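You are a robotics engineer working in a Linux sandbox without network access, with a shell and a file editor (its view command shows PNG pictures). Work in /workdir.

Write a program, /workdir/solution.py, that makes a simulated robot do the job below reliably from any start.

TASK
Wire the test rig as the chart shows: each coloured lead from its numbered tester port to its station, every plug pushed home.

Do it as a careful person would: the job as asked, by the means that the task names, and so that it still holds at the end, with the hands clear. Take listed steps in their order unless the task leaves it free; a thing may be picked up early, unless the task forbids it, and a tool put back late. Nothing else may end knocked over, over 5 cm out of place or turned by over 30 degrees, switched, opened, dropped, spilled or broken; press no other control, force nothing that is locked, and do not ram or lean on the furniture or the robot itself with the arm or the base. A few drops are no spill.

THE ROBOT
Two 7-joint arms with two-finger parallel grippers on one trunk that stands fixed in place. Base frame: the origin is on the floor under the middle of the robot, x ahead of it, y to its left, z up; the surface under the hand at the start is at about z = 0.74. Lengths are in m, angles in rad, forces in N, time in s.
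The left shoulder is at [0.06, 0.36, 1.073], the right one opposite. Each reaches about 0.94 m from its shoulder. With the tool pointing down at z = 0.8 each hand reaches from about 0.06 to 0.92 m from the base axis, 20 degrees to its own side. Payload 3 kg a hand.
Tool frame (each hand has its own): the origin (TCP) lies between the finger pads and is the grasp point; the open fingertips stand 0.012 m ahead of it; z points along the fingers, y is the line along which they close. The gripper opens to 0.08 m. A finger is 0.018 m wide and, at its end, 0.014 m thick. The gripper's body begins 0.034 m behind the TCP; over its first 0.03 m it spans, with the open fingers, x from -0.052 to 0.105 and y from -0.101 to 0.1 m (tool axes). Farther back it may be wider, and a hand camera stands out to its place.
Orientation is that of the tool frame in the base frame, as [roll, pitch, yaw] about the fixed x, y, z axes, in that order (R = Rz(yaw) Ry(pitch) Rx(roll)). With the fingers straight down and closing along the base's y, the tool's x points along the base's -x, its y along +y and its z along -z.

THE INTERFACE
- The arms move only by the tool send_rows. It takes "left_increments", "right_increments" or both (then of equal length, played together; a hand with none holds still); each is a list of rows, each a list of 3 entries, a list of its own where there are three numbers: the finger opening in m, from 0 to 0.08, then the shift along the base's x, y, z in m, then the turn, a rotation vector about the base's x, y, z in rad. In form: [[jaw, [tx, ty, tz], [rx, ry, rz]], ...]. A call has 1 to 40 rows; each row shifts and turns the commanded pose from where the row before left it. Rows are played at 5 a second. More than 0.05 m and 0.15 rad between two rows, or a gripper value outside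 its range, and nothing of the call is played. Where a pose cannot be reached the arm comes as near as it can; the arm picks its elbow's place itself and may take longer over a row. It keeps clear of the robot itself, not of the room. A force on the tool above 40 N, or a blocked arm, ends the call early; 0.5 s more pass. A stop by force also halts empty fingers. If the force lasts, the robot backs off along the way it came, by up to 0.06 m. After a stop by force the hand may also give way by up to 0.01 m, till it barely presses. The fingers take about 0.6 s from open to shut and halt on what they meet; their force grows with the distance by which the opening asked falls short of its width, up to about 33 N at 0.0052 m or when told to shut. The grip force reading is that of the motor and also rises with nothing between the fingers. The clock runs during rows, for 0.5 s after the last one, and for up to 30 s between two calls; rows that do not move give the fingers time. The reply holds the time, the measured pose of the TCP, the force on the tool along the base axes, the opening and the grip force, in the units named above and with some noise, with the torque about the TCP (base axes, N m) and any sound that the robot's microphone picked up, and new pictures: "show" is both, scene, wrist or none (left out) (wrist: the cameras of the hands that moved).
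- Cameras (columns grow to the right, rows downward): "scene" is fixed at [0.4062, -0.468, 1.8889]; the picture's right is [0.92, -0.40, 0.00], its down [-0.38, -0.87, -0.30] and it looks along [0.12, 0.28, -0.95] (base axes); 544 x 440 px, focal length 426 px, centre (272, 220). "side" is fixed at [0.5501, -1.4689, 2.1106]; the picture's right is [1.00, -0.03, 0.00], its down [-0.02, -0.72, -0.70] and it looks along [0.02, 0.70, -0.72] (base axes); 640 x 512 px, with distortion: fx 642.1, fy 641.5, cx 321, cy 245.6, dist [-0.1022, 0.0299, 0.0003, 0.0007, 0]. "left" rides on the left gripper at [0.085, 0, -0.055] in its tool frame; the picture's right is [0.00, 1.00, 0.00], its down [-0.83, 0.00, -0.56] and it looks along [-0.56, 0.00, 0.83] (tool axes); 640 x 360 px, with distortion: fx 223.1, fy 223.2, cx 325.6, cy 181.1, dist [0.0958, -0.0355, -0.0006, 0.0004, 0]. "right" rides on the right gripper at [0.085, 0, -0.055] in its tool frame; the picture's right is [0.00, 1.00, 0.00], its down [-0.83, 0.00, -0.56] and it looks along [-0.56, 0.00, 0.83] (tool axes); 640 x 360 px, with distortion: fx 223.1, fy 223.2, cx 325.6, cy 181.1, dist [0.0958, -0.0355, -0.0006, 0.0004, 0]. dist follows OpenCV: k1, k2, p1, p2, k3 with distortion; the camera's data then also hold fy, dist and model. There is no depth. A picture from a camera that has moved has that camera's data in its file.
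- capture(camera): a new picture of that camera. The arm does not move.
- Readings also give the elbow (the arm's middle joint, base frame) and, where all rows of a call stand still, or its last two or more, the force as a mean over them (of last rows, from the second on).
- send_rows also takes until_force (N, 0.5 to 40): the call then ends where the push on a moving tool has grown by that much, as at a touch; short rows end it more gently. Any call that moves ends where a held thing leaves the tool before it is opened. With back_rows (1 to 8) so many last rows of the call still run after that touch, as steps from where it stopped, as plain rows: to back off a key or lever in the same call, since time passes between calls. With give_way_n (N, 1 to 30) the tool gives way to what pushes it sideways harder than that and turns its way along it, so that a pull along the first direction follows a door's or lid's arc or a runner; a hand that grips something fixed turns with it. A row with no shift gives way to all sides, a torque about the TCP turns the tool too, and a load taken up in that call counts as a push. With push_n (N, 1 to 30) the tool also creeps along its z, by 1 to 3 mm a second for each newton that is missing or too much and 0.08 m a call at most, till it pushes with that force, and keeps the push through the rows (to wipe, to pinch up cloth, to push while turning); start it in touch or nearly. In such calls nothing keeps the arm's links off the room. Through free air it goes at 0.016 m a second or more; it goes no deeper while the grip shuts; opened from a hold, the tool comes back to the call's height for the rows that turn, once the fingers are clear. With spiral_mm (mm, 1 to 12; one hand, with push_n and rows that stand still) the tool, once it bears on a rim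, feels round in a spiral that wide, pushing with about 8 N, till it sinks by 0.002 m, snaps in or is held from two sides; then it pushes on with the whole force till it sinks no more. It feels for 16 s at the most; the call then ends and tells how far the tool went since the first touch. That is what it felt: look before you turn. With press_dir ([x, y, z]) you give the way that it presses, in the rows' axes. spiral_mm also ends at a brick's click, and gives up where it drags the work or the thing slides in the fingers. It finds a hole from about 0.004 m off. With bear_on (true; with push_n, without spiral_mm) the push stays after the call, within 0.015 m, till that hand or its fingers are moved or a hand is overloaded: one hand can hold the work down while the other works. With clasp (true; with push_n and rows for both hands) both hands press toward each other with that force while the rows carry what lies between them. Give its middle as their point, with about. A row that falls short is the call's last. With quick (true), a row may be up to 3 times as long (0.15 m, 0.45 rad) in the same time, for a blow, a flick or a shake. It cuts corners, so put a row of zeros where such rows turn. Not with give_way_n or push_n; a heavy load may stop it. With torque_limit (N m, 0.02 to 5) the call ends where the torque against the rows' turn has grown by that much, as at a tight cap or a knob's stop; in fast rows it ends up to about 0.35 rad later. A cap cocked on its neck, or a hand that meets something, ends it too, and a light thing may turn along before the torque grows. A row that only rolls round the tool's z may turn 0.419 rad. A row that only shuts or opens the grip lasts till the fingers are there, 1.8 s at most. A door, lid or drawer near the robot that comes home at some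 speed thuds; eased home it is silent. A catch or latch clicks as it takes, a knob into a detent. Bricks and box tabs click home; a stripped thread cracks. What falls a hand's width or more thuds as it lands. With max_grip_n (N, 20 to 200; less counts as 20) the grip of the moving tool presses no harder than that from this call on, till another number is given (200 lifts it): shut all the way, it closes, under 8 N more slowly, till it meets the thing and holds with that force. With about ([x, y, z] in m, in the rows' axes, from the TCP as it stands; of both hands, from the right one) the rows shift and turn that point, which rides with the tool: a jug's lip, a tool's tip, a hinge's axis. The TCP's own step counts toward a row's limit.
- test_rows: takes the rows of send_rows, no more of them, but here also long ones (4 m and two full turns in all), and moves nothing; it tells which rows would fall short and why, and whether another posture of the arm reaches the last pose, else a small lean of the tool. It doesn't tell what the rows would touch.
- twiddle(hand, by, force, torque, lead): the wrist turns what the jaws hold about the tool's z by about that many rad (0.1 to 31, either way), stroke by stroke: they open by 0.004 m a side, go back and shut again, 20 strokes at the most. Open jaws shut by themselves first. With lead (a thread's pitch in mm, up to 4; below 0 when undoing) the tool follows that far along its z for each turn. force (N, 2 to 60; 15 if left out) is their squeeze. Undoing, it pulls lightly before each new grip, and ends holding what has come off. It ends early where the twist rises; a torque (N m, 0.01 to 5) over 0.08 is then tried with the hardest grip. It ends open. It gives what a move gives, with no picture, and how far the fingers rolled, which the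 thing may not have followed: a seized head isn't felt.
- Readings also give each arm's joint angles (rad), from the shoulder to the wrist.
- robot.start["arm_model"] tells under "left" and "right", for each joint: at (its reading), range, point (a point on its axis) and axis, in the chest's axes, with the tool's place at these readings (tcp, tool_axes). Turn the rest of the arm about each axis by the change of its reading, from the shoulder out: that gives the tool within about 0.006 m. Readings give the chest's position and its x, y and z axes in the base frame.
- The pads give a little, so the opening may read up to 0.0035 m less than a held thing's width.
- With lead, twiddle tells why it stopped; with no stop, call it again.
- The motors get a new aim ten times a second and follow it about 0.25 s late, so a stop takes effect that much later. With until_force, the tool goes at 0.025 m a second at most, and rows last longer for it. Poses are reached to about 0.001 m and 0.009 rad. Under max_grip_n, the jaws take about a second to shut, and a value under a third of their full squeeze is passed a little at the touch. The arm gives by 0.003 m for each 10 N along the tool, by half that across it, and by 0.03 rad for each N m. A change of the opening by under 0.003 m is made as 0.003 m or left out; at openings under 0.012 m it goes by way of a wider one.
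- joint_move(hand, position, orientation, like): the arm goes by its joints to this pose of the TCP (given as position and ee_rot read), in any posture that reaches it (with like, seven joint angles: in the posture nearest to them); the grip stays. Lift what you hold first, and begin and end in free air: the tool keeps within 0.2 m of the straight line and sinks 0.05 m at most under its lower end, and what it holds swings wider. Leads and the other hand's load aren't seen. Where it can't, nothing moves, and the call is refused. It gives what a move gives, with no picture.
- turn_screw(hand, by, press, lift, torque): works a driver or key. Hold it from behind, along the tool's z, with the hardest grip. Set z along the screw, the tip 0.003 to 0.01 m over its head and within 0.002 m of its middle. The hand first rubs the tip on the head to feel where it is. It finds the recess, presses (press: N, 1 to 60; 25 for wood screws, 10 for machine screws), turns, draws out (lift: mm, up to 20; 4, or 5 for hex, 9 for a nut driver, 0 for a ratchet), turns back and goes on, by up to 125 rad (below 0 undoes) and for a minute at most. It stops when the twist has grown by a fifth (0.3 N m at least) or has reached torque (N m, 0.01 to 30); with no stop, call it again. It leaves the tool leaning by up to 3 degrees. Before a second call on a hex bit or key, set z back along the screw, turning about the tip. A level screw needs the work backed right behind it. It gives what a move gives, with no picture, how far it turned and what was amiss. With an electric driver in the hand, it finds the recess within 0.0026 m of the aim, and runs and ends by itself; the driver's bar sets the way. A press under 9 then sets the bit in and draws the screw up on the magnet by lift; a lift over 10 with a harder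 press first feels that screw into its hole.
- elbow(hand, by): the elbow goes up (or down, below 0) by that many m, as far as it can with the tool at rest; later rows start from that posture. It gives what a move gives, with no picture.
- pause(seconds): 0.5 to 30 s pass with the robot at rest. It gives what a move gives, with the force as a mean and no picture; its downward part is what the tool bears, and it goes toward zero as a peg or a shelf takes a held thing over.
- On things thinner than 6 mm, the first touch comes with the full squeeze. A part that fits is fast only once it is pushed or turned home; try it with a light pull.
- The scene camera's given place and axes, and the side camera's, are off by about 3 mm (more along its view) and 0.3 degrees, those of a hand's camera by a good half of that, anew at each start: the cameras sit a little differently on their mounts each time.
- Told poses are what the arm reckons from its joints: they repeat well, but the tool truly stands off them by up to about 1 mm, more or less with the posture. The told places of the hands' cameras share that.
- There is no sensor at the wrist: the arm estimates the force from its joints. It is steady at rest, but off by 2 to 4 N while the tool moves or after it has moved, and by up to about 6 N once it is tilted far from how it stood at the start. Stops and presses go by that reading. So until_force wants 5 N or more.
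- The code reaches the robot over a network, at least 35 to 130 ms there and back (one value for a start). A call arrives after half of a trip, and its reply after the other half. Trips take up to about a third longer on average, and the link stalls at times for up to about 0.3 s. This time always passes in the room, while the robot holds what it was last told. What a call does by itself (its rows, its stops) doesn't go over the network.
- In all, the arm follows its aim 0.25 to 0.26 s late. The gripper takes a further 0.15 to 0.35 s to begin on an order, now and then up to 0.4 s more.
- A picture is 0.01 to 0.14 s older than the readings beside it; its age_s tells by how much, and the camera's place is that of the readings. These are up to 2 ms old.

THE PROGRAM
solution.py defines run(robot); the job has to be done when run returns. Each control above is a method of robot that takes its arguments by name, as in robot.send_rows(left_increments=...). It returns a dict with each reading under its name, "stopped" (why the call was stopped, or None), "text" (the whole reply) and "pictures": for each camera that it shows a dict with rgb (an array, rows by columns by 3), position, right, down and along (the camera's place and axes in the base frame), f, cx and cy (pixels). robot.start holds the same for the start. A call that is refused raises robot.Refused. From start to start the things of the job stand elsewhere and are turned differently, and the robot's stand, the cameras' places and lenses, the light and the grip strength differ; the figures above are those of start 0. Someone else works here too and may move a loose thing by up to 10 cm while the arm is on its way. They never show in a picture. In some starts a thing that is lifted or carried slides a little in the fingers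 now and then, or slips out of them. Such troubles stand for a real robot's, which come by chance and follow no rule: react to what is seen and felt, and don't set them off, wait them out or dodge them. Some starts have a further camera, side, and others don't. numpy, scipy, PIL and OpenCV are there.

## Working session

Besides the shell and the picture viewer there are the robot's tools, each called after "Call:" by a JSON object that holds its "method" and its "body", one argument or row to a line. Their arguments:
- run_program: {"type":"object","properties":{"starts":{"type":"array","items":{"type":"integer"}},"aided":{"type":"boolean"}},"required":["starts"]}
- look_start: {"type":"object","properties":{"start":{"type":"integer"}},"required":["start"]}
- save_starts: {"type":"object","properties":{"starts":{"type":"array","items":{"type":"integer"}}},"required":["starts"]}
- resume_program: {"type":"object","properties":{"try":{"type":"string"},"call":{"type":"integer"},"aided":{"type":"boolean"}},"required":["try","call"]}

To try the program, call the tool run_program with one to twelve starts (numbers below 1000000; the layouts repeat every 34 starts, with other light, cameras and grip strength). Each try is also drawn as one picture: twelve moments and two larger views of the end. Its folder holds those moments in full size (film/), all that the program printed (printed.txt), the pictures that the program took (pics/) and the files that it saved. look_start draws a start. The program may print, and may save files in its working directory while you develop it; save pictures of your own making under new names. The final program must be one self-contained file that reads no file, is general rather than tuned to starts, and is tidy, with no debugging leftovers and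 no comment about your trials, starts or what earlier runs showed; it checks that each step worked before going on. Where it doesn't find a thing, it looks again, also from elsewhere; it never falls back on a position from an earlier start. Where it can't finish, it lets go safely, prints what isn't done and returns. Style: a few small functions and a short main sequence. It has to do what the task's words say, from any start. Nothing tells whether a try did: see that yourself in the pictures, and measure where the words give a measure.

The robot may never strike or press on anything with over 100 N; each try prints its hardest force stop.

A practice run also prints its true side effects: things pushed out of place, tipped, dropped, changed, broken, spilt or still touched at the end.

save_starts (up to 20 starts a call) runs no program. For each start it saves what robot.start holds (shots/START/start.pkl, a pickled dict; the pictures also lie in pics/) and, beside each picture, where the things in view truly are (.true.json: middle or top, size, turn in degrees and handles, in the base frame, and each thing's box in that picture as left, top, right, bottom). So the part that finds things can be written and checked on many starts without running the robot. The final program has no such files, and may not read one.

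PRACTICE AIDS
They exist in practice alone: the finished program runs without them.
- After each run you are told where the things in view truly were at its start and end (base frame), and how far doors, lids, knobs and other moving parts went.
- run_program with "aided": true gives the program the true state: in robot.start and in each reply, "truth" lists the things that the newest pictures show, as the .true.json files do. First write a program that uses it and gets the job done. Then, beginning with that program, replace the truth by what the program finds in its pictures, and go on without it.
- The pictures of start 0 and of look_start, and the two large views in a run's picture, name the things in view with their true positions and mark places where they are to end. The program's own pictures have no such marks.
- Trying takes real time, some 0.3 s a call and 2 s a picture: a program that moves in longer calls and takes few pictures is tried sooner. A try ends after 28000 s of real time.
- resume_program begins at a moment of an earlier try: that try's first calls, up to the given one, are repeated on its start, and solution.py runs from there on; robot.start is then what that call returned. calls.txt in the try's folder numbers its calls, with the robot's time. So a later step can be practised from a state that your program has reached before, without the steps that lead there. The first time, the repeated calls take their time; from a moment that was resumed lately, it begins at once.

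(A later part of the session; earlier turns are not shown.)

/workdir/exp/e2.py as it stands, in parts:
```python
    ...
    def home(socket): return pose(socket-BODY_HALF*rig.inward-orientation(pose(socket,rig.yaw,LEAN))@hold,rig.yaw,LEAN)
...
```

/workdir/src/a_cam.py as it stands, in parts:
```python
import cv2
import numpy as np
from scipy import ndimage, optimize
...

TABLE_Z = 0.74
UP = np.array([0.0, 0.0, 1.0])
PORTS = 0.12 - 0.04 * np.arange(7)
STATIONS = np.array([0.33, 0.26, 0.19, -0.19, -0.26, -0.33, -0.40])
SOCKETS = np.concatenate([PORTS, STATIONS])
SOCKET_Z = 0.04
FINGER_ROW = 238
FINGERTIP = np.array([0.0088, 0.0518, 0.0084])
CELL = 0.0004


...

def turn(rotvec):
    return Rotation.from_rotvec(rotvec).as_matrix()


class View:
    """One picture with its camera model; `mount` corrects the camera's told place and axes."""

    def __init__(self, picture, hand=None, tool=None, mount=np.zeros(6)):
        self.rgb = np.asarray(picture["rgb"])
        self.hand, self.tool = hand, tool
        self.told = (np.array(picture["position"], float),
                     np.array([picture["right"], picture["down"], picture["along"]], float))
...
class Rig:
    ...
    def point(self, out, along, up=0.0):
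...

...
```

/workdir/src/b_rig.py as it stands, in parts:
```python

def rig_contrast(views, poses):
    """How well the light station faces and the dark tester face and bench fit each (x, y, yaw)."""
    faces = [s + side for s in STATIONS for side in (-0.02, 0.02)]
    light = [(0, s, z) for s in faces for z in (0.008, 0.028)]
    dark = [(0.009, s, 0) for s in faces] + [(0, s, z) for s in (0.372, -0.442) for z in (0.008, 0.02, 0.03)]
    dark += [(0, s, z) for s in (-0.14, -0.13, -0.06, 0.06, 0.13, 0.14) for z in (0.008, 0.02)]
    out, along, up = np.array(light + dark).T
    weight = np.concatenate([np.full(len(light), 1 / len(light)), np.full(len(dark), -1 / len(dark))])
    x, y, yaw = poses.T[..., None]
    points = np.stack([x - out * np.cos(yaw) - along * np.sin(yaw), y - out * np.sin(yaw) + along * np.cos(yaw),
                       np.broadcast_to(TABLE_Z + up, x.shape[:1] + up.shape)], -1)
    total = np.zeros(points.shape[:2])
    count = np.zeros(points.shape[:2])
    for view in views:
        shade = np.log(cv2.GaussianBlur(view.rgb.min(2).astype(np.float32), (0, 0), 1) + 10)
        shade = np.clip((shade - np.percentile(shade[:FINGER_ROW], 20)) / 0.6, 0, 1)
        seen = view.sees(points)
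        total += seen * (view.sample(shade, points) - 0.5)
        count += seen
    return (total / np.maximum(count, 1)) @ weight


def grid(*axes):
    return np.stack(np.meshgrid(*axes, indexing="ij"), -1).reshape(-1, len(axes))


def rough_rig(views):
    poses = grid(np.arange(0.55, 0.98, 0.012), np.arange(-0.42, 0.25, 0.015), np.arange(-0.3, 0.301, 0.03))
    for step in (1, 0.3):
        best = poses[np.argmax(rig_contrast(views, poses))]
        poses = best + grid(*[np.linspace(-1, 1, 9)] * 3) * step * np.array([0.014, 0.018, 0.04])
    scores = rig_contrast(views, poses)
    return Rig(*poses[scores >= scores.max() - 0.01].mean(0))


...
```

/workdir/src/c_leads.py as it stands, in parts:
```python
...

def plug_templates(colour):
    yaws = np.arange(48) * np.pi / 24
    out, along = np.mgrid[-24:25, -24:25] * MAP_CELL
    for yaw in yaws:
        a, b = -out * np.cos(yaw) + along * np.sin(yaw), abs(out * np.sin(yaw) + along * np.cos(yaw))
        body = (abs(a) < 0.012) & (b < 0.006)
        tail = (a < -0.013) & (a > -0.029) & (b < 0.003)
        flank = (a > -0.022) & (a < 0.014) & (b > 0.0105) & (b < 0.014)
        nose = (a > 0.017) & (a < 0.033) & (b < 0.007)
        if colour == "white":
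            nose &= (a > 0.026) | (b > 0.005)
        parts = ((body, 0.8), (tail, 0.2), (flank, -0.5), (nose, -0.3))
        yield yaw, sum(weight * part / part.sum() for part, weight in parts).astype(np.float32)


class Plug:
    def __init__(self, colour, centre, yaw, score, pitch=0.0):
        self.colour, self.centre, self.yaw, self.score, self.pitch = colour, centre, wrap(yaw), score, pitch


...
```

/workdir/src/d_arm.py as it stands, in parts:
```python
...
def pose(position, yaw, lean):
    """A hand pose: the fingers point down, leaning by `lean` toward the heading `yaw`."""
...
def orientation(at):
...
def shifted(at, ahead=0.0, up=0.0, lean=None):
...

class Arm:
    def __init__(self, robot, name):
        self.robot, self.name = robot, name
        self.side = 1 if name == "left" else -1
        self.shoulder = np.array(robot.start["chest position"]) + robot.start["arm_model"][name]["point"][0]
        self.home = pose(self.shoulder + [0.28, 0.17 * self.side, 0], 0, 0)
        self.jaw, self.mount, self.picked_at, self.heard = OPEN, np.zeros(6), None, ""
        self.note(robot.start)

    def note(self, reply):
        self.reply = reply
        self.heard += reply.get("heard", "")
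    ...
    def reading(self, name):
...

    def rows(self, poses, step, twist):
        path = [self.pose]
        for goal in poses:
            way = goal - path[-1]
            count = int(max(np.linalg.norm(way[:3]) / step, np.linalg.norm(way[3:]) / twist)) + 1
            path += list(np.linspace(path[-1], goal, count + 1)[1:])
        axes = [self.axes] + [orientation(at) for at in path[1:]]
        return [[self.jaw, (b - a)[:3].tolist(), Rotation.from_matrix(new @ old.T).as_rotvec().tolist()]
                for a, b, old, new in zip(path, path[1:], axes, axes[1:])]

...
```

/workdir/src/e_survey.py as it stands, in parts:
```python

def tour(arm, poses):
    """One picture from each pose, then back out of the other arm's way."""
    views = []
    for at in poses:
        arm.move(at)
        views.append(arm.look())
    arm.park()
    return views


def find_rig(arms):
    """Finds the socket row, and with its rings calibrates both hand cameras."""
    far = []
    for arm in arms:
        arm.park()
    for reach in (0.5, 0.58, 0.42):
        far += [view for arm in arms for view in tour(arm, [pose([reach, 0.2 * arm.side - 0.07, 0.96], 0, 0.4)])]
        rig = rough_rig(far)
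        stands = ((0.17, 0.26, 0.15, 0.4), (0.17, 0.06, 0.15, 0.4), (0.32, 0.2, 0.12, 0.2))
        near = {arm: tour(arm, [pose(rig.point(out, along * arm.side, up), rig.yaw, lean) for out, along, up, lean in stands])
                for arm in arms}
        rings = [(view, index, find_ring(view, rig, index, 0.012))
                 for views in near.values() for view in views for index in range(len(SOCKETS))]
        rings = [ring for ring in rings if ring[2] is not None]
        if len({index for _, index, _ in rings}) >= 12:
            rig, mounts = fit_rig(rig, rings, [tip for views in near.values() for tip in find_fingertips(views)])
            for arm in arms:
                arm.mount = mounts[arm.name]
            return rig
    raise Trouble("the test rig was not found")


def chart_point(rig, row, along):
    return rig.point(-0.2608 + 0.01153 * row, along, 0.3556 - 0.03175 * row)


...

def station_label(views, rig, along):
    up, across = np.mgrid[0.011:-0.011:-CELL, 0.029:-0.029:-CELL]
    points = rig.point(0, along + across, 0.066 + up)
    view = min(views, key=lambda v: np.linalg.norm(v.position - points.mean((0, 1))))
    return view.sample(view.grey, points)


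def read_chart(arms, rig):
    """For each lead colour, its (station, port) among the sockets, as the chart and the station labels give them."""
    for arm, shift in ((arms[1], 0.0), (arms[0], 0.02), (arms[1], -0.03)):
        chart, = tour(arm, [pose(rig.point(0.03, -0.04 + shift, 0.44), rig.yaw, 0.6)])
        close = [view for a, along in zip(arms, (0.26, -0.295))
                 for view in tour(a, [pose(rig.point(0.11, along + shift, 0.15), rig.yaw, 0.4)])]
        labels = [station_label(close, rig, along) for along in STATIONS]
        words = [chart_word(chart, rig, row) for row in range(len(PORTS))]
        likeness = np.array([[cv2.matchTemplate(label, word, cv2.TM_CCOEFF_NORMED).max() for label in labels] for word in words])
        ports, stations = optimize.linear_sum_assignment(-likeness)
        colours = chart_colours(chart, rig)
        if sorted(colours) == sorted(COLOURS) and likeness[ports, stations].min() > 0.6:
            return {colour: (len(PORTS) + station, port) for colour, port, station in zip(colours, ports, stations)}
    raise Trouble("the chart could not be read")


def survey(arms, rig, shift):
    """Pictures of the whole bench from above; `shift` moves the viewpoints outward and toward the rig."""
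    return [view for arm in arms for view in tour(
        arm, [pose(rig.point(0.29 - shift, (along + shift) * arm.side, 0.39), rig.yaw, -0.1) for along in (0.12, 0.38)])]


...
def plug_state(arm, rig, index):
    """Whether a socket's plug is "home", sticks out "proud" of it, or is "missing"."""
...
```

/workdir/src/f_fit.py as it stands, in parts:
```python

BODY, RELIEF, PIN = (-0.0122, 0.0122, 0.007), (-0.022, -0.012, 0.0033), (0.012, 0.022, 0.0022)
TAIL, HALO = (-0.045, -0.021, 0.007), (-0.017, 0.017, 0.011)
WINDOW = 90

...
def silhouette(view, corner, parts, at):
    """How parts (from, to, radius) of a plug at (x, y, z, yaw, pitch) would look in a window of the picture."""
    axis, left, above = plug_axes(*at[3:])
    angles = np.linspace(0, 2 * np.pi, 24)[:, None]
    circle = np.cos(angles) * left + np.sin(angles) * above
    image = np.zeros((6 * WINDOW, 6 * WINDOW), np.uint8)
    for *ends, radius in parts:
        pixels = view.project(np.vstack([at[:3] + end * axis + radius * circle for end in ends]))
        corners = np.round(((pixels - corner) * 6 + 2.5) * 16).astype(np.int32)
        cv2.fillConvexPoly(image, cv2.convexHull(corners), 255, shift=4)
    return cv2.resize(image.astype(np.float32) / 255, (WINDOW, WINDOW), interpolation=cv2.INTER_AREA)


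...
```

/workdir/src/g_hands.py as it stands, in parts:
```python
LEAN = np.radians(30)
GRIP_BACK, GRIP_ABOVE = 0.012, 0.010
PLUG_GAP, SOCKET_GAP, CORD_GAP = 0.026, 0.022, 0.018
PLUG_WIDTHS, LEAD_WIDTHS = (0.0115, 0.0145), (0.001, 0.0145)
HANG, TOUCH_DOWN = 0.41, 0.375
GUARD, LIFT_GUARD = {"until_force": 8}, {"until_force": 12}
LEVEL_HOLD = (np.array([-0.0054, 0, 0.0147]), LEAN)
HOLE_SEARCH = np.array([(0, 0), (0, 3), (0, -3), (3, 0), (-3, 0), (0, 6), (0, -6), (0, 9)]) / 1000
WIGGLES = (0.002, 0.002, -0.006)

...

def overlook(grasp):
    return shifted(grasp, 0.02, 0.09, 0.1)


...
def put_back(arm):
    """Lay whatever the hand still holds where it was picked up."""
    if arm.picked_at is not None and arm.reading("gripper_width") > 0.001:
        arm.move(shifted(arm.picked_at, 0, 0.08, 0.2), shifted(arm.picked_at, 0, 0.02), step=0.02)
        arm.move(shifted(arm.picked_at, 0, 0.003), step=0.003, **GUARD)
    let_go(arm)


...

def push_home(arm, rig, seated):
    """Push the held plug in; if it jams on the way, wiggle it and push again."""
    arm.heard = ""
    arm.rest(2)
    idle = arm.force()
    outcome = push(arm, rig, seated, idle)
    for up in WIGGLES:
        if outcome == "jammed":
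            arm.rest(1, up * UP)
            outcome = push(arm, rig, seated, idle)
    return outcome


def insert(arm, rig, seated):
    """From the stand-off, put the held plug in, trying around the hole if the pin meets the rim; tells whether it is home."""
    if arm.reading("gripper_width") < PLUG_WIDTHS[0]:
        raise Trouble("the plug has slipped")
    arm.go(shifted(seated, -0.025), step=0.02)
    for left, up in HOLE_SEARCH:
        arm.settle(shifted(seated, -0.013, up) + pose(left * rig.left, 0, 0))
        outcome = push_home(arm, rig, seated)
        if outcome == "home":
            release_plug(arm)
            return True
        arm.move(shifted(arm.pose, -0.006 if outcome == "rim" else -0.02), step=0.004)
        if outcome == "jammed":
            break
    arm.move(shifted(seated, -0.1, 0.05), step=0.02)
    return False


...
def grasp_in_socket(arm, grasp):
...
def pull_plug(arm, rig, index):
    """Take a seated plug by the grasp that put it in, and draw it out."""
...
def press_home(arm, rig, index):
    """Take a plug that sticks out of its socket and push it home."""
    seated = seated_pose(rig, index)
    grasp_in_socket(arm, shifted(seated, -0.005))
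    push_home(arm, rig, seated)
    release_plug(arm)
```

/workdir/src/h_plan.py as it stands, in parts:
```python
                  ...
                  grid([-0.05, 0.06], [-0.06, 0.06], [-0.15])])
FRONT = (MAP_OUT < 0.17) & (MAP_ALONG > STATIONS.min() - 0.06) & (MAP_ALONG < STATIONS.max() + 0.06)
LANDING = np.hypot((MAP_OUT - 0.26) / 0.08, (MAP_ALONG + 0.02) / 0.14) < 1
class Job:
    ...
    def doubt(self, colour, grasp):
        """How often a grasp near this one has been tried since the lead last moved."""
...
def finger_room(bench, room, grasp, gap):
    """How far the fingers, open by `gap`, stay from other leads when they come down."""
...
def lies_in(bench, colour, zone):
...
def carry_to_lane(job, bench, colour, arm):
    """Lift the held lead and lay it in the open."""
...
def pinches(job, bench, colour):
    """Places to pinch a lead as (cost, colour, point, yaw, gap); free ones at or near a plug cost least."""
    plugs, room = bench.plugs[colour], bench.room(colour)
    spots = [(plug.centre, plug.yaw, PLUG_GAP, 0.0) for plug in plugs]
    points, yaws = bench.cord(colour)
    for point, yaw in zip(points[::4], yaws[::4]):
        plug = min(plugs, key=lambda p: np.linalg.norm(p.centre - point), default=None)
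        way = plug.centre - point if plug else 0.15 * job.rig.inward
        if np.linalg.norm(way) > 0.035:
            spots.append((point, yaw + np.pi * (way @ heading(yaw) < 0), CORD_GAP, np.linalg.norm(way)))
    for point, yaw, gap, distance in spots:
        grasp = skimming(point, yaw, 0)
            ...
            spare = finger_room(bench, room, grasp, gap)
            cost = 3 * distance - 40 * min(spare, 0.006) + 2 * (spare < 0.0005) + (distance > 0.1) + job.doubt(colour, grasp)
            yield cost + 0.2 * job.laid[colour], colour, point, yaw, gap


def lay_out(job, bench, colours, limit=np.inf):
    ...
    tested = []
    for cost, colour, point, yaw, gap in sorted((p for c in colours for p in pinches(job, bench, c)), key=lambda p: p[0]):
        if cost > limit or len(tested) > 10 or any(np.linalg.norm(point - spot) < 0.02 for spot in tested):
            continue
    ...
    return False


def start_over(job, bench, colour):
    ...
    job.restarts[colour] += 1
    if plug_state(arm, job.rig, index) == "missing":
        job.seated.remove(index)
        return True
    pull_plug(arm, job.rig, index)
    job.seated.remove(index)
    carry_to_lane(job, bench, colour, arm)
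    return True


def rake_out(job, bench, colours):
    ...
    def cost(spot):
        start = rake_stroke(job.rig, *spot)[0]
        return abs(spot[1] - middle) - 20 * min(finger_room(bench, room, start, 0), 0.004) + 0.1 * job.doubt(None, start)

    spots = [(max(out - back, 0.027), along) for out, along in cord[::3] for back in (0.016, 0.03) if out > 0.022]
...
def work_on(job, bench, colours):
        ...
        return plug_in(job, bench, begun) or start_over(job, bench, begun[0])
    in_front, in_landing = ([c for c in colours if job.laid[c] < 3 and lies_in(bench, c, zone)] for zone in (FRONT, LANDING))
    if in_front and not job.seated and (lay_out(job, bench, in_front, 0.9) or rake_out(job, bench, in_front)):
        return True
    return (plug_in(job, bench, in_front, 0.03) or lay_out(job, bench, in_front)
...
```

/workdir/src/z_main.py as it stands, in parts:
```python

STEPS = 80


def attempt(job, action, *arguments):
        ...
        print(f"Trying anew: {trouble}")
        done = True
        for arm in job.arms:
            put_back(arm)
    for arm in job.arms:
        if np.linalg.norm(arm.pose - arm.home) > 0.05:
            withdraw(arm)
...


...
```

```bash
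cd /workdir; cp -r src src_v3; python - <<'E'
import re
def sub(f,*pairs):
    s=open('src/'+f).read()
    for a,b in pairs:
        assert s.count(a)==1,(f,a,s.count(a))
        s=s.replace(a,b)
    open('src/'+f,'w').write(s)
sub('a_cam.py',
("import cv2\n",'''"""Wires the test rig as its chart shows.

The hand cameras find the socket row and read the chart and the station labels. Then the robot looks at
the bench, takes one step and looks again: it lays crowded leads in the open and plugs each lead into its
station and its port, pushing till the plug snaps. Last it looks at every plug from close by.
"""
import cv2
'''),
("""TABLE_Z = 0.74
UP = np.array([0.0, 0.0, 1.0])
PORTS = 0.12 - 0.04 * np.arange(7)
STATIONS = np.array([0.33, 0.26, 0.19, -0.19, -0.26, -0.33, -0.40])
SOCKETS = np.concatenate([PORTS, STATIONS])
SOCKET_Z = 0.04
FINGER_ROW = 238
FINGERTIP = np.array([0.0088, 0.0518, 0.0084])
CELL = 0.0004
""","""# ---- Geometry and cameras

TABLE_Z = 0.74
UP = np.array([0.0, 0.0, 1.0])
PORTS = 0.12 - 0.04 * np.arange(7)  # places along the rig's face, left of the middle port
STATIONS = np.array([0.33, 0.26, 0.19, -0.19, -0.26, -0.33, -0.40])
SOCKETS = np.concatenate([PORTS, STATIONS])
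SOCKET_Z = 0.04
FINGER_ROW = 238  # the fingers show below this row of a hand camera's picture
FINGERTIP = np.array([0.0088, 0.0518, 0.0084])  # the light end of an open finger, in the tool frame
CELL = 0.0004  # resolution of flat patches cut from a picture
"""),
("""def turn(rotvec):
    return Rotation.from_rotvec(rotvec).as_matrix()
""","""def turn(rotvec):
    return Rotation.from_rotvec(rotvec).as_matrix()


def rotvec(matrix):
    return Rotation.from_matrix(matrix).as_rotvec()


def grid(*axes):
    return np.stack(np.meshgrid(*axes, indexing="ij"), -1).reshape(-1, len(axes))
""".replace("def turn(rotvec):\n    return Rotation.from_rotvec(rotvec)","def turn(vector):\n    return Rotation.from_rotvec(vector)")),
)
sub('b_rig.py',
("\n\ndef rig_contrast","\n\n# ---- Finding the rig\n\ndef rig_contrast"),
("""def grid(*axes):
    return np.stack(np.meshgrid(*axes, indexing="ij"), -1).reshape(-1, len(axes))


""",""),
("def rough_rig(views):\n","def rough_rig(views):\n    \"\"\"The rig's pose to about a centimetre, searched over all that the arms can reach.\"\"\"\n"),
)
sub('c_leads.py',
("\n\nHUES = ","\n\n# ---- Finding the leads\n\nHUES = "),
("def plug_templates(colour):\n","def plug_templates(colour):\n    \"\"\"For each heading, weights on the map that favour a plug's body with its cord behind and nothing ahead.\"\"\"\n"),
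("class Plug:\n","class Plug:\n    \"\"\"A loose plug; its pin points toward the heading `yaw`, raised by `pitch`.\"\"\"\n\n"),
)
sub('d_arm.py',
("\n\nDOWN = ","\n\n# ---- Moving an arm\n\nDOWN = "),
("class Arm:\n","class Arm:\n    \"\"\"One arm with its latest readings; `picked_at` is where the thing in its hand came from.\"\"\"\n\n"),
("""    def rows(self, poses, step, twist):
""","""    def rows(self, poses, step, twist):
        \"\"\"Increments through the poses; a sideways tilt of the tool is taken out on the way.\"\"\"
"""),
("""        axes = [self.axes] + [orientation(at) for at in path[1:]]
        return [[self.jaw, (b - a)[:3].tolist(), Rotation.from_matrix(new @ old.T).as_rotvec().tolist()]
""","""        tilt = rotvec(self.axes @ orientation(self.pose).T)
        fading = np.maximum(1 - 0.025 * np.arange(len(path)) / (np.linalg.norm(tilt) + 1e-9), 0)
        axes = [turn(share * tilt) @ orientation(at) for at, share in zip(path, fading)]
        return [[self.jaw, (b - a)[:3].tolist(), rotvec(new @ old.T).tolist()]
"""),
)
sub('e_survey.py',
("\n\ndef tour","\n\n# ---- Looking at the rig, the chart and the bench\n\ndef tour"),
("""        near = {arm: tour(arm, [pose(rig.point(out, along * arm.side, up), rig.yaw, lean) for out, along, up, lean in stands])
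                for arm in arms}
""","""        near = {arm: tour(arm, [pose(rig.point(out, along * arm.side, up), rig.yaw, lean)
                                for out, along, up, lean in stands]) for arm in arms}
"""),
("def chart_point(rig, row, along):\n","def chart_point(rig, row, along):\n    \"\"\"A point on the chart that leans behind the tester; its rows count from port 1.\"\"\"\n"),
("def station_label(views, rig, along):\n","def station_label(views, rig, along):\n    \"\"\"The label over a station's socket, cut from the nearest picture.\"\"\"\n"),
("""        likeness = np.array([[cv2.matchTemplate(label, word, cv2.TM_CCOEFF_NORMED).max() for label in labels] for word in words])
""","""        likeness = np.array([[cv2.matchTemplate(label, word, cv2.TM_CCOEFF_NORMED).max() for label in labels]
                             for word in words])
"""),
)
sub('f_fit.py',
("\n\nBODY, RELIEF","\n\n# ---- A plug's exact pose; its parts are cylinders (from, to, radius) along its axis\n\nBODY, RELIEF"),
("How parts (from, to, radius) of a plug","How parts of a plug"),
)
sub('g_hands.py',
("\n\nLEAN = ","\n\n# ---- Handling leads and plugs\n\nLEAN = "),
("GRIP_BACK, GRIP_ABOVE = 0.012, 0.010\n","GRIP_BACK, GRIP_ABOVE = 0.012, 0.010  # from a plug's centre to the grasp point\n"),
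("PLUG_GAP, SOCKET_GAP, CORD_GAP = 0.026, 0.022, 0.018\n","PLUG_GAP, SOCKET_GAP, CORD_GAP = 0.026, 0.022, 0.018  # finger openings before a grasp\n"),
("PLUG_WIDTHS, LEAD_WIDTHS = (0.0115, 0.0145), (0.001, 0.0145)\n","PLUG_WIDTHS, LEAD_WIDTHS = (0.0115, 0.0145), (0.001, 0.0145)  # openings that show a good grasp\n"),
("HANG, TOUCH_DOWN = 0.41, 0.375\n","HANG, TOUCH_DOWN = 0.41, 0.375  # hand heights at which a lead hangs free, and at which its end lands\n"),
("HOLE_SEARCH = np.array([(0, 0), (0, 3), (0, -3), (3, 0), (-3, 0), (0, 6), (0, -6), (0, 9)]) / 1000\n","HOLE_SEARCH = np.array([(0, 0), (0, 3), (0, -3), (3, 0), (-3, 0), (0, 6), (0, -6), (0, 9)]) / 1000  # left, up\n"),
("def overlook(grasp):\n","def overlook(grasp):\n    \"\"\"The pose from which the hand camera sees the grasp point from close by.\"\"\"\n"),
("""    if arm.picked_at is not None and arm.reading("gripper_width") > 0.001:
""","""    if arm.reading("gripper_width") > LEAD_WIDTHS[0]:
"""),
("def push_home(arm, rig, seated):","def push_home(arm, rig, seated, wiggles):"),
("for up in WIGGLES:","for up in wiggles:"),
("        outcome = push_home(arm, rig, seated)\n","        outcome = push_home(arm, rig, seated, WIGGLES)\n"),
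("""    grasp_in_socket(arm, shifted(seated, -0.005))
    push_home(arm, rig, seated)
""","""    grasp_in_socket(arm, shifted(seated, -0.003))
    push_home(arm, rig, seated, ())
"""),
('"""From the stand-off, put the held plug in, trying around the hole if the pin meets the rim; tells whether it is home."""','"""Put the held plug in, trying around the hole if the pin meets the rim; tells whether it is home."""'),
)
sub('h_plan.py',
("\n\nHAND = ","\n\n# ---- Choosing the next step\n\n# Points on the hand's outline, in the tool frame.\nHAND = "),
("FRONT = (","# Two parts of the bench: where wired leads will hang, and where the free end of a half-wired lead lands.\nFRONT = ("),
("""            cost = 3 * distance - 40 * min(spare, 0.006) + 2 * (spare < 0.0005) + (distance > 0.1) + job.doubt(colour, grasp)
            yield cost + 0.2 * job.laid[colour], colour, point, yaw, gap
""","""            cost = 3 * distance - 40 * min(spare, 0.006) + 2 * (spare < 0.0005) + (distance > 0.1)
            yield cost + job.doubt(colour, grasp) + 0.2 * job.laid[colour], colour, point, yaw, gap
"""),
("""    in_front, in_landing = ([c for c in colours if job.laid[c] < 3 and lies_in(bench, c, zone)] for zone in (FRONT, LANDING))
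""","""    in_front, in_landing = ([c for c in colours if job.laid[c] < 3 and lies_in(bench, c, zone)]
                            for zone in (FRONT, LANDING))
"""),
("""    if plug_state(arm, job.rig, index) == "missing":
        job.seated.remove(index)
        return True
    pull_plug(arm, job.rig, index)
    job.seated.remove(index)
    carry_to_lane(job, bench, colour, arm)
    return True
""","""    if plug_state(arm, job.rig, index) != "missing":
        pull_plug(arm, job.rig, index)
    job.seated.remove(index)
    if arm.picked_at is not None:
        carry_to_lane(job, bench, colour, arm)
    return True
"""),
)
sub('z_main.py',
("\n\nSTEPS = 80","\n\n# ---- Main sequence\n\nSTEPS = 80"),
("""        done = True
        for arm in job.arms:
            put_back(arm)
    for arm in job.arms:
""","""        done = True
    for arm in job.arms:
        if arm.picked_at is not None:
            put_back(arm)
"""),
)
E
./build.sh; awk 'length>120 {print FILENAME":"FNR": "length}' src/*.py; python -m pyflakes solution.py 2>&1 | head; python - <<'E'
import ast,re
s=open('/workdir/solution.py').read(); t=ast.parse(s)
names=set()
for n in ast.walk(t):
    if isinstance(n,(ast.FunctionDef,ast.ClassDef)): names.add(n.name)
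for n in t.body:
    if isinstance(n,ast.Assign):
        for x in ast.walk(n.targets[0]):
            if isinstance(x,ast.Name): names.add(x.id)
print([n for n in names if len(re.findall(r'\b'+n+r'\b',s))<2])
E
```

```text
1143 solution.py
src/e_survey.py:89: 121
src/h_plan.py:167: 122
src/h_plan.py:201: 121
python3.13: No module named pyflakes
['run']
```

```bash
cd /workdir; python - <<'E'
def sub(f,*pairs):
    s=open('src/'+f).read()
    for a,b in pairs:
        assert s.count(a)==1,(f,a,s.count(a))
        s=s.replace(a,b)
    open('src/'+f,'w').write(s)
sub('h_plan.py',("""    if plug_state(arm, job.rig, index) != "missing":
        pull_plug(arm, job.rig, index)
    job.seated.remove(index)
    if arm.picked_at is not None:
        carry_to_lane(job, bench, colour, arm)
""","""    if plug_state(arm, job.rig, index) == "missing":
        job.seated.remove(index)
    else:
        pull_plug(arm, job.rig, index)
        job.seated.remove(index)
        carry_to_lane(job, bench, colour, arm)
"""),
("""    for cost, colour, point, yaw, gap in sorted((p for c in colours for p in pinches(job, bench, c)), key=lambda p: p[0]):
""","""    choices = [pinch for colour in colours for pinch in pinches(job, bench, colour)]
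    for cost, colour, point, yaw, gap in sorted(choices, key=lambda pinch: pinch[0]):
"""),
("""        return abs(spot[1] - middle) - 20 * min(finger_room(bench, room, start, 0), 0.004) + 0.1 * job.doubt(None, start)
""","""        spare = finger_room(bench, room, start, 0)
        return abs(spot[1] - middle) - 20 * min(spare, 0.004) + 0.1 * job.doubt(None, start)
"""))
sub('e_survey.py',("""    return [view for arm in arms for view in tour(
        arm, [pose(rig.point(0.29 - shift, (along + shift) * arm.side, 0.39), rig.yaw, -0.1) for along in (0.12, 0.38)])]
""","""    views = []
    for arm in arms:
        stands = rig.point(0.29 - shift, (np.array([0.12, 0.38]) + shift) * arm.side, 0.39)
        views += tour(arm, [pose(stand, rig.yaw, -0.1) for stand in stands])
    return views
"""))
E
./build.sh exp/dbg.py; awk 'length>120 {print FILENAME":"FNR": "length}' src/*.py
```

```text
1251 solution.py
```

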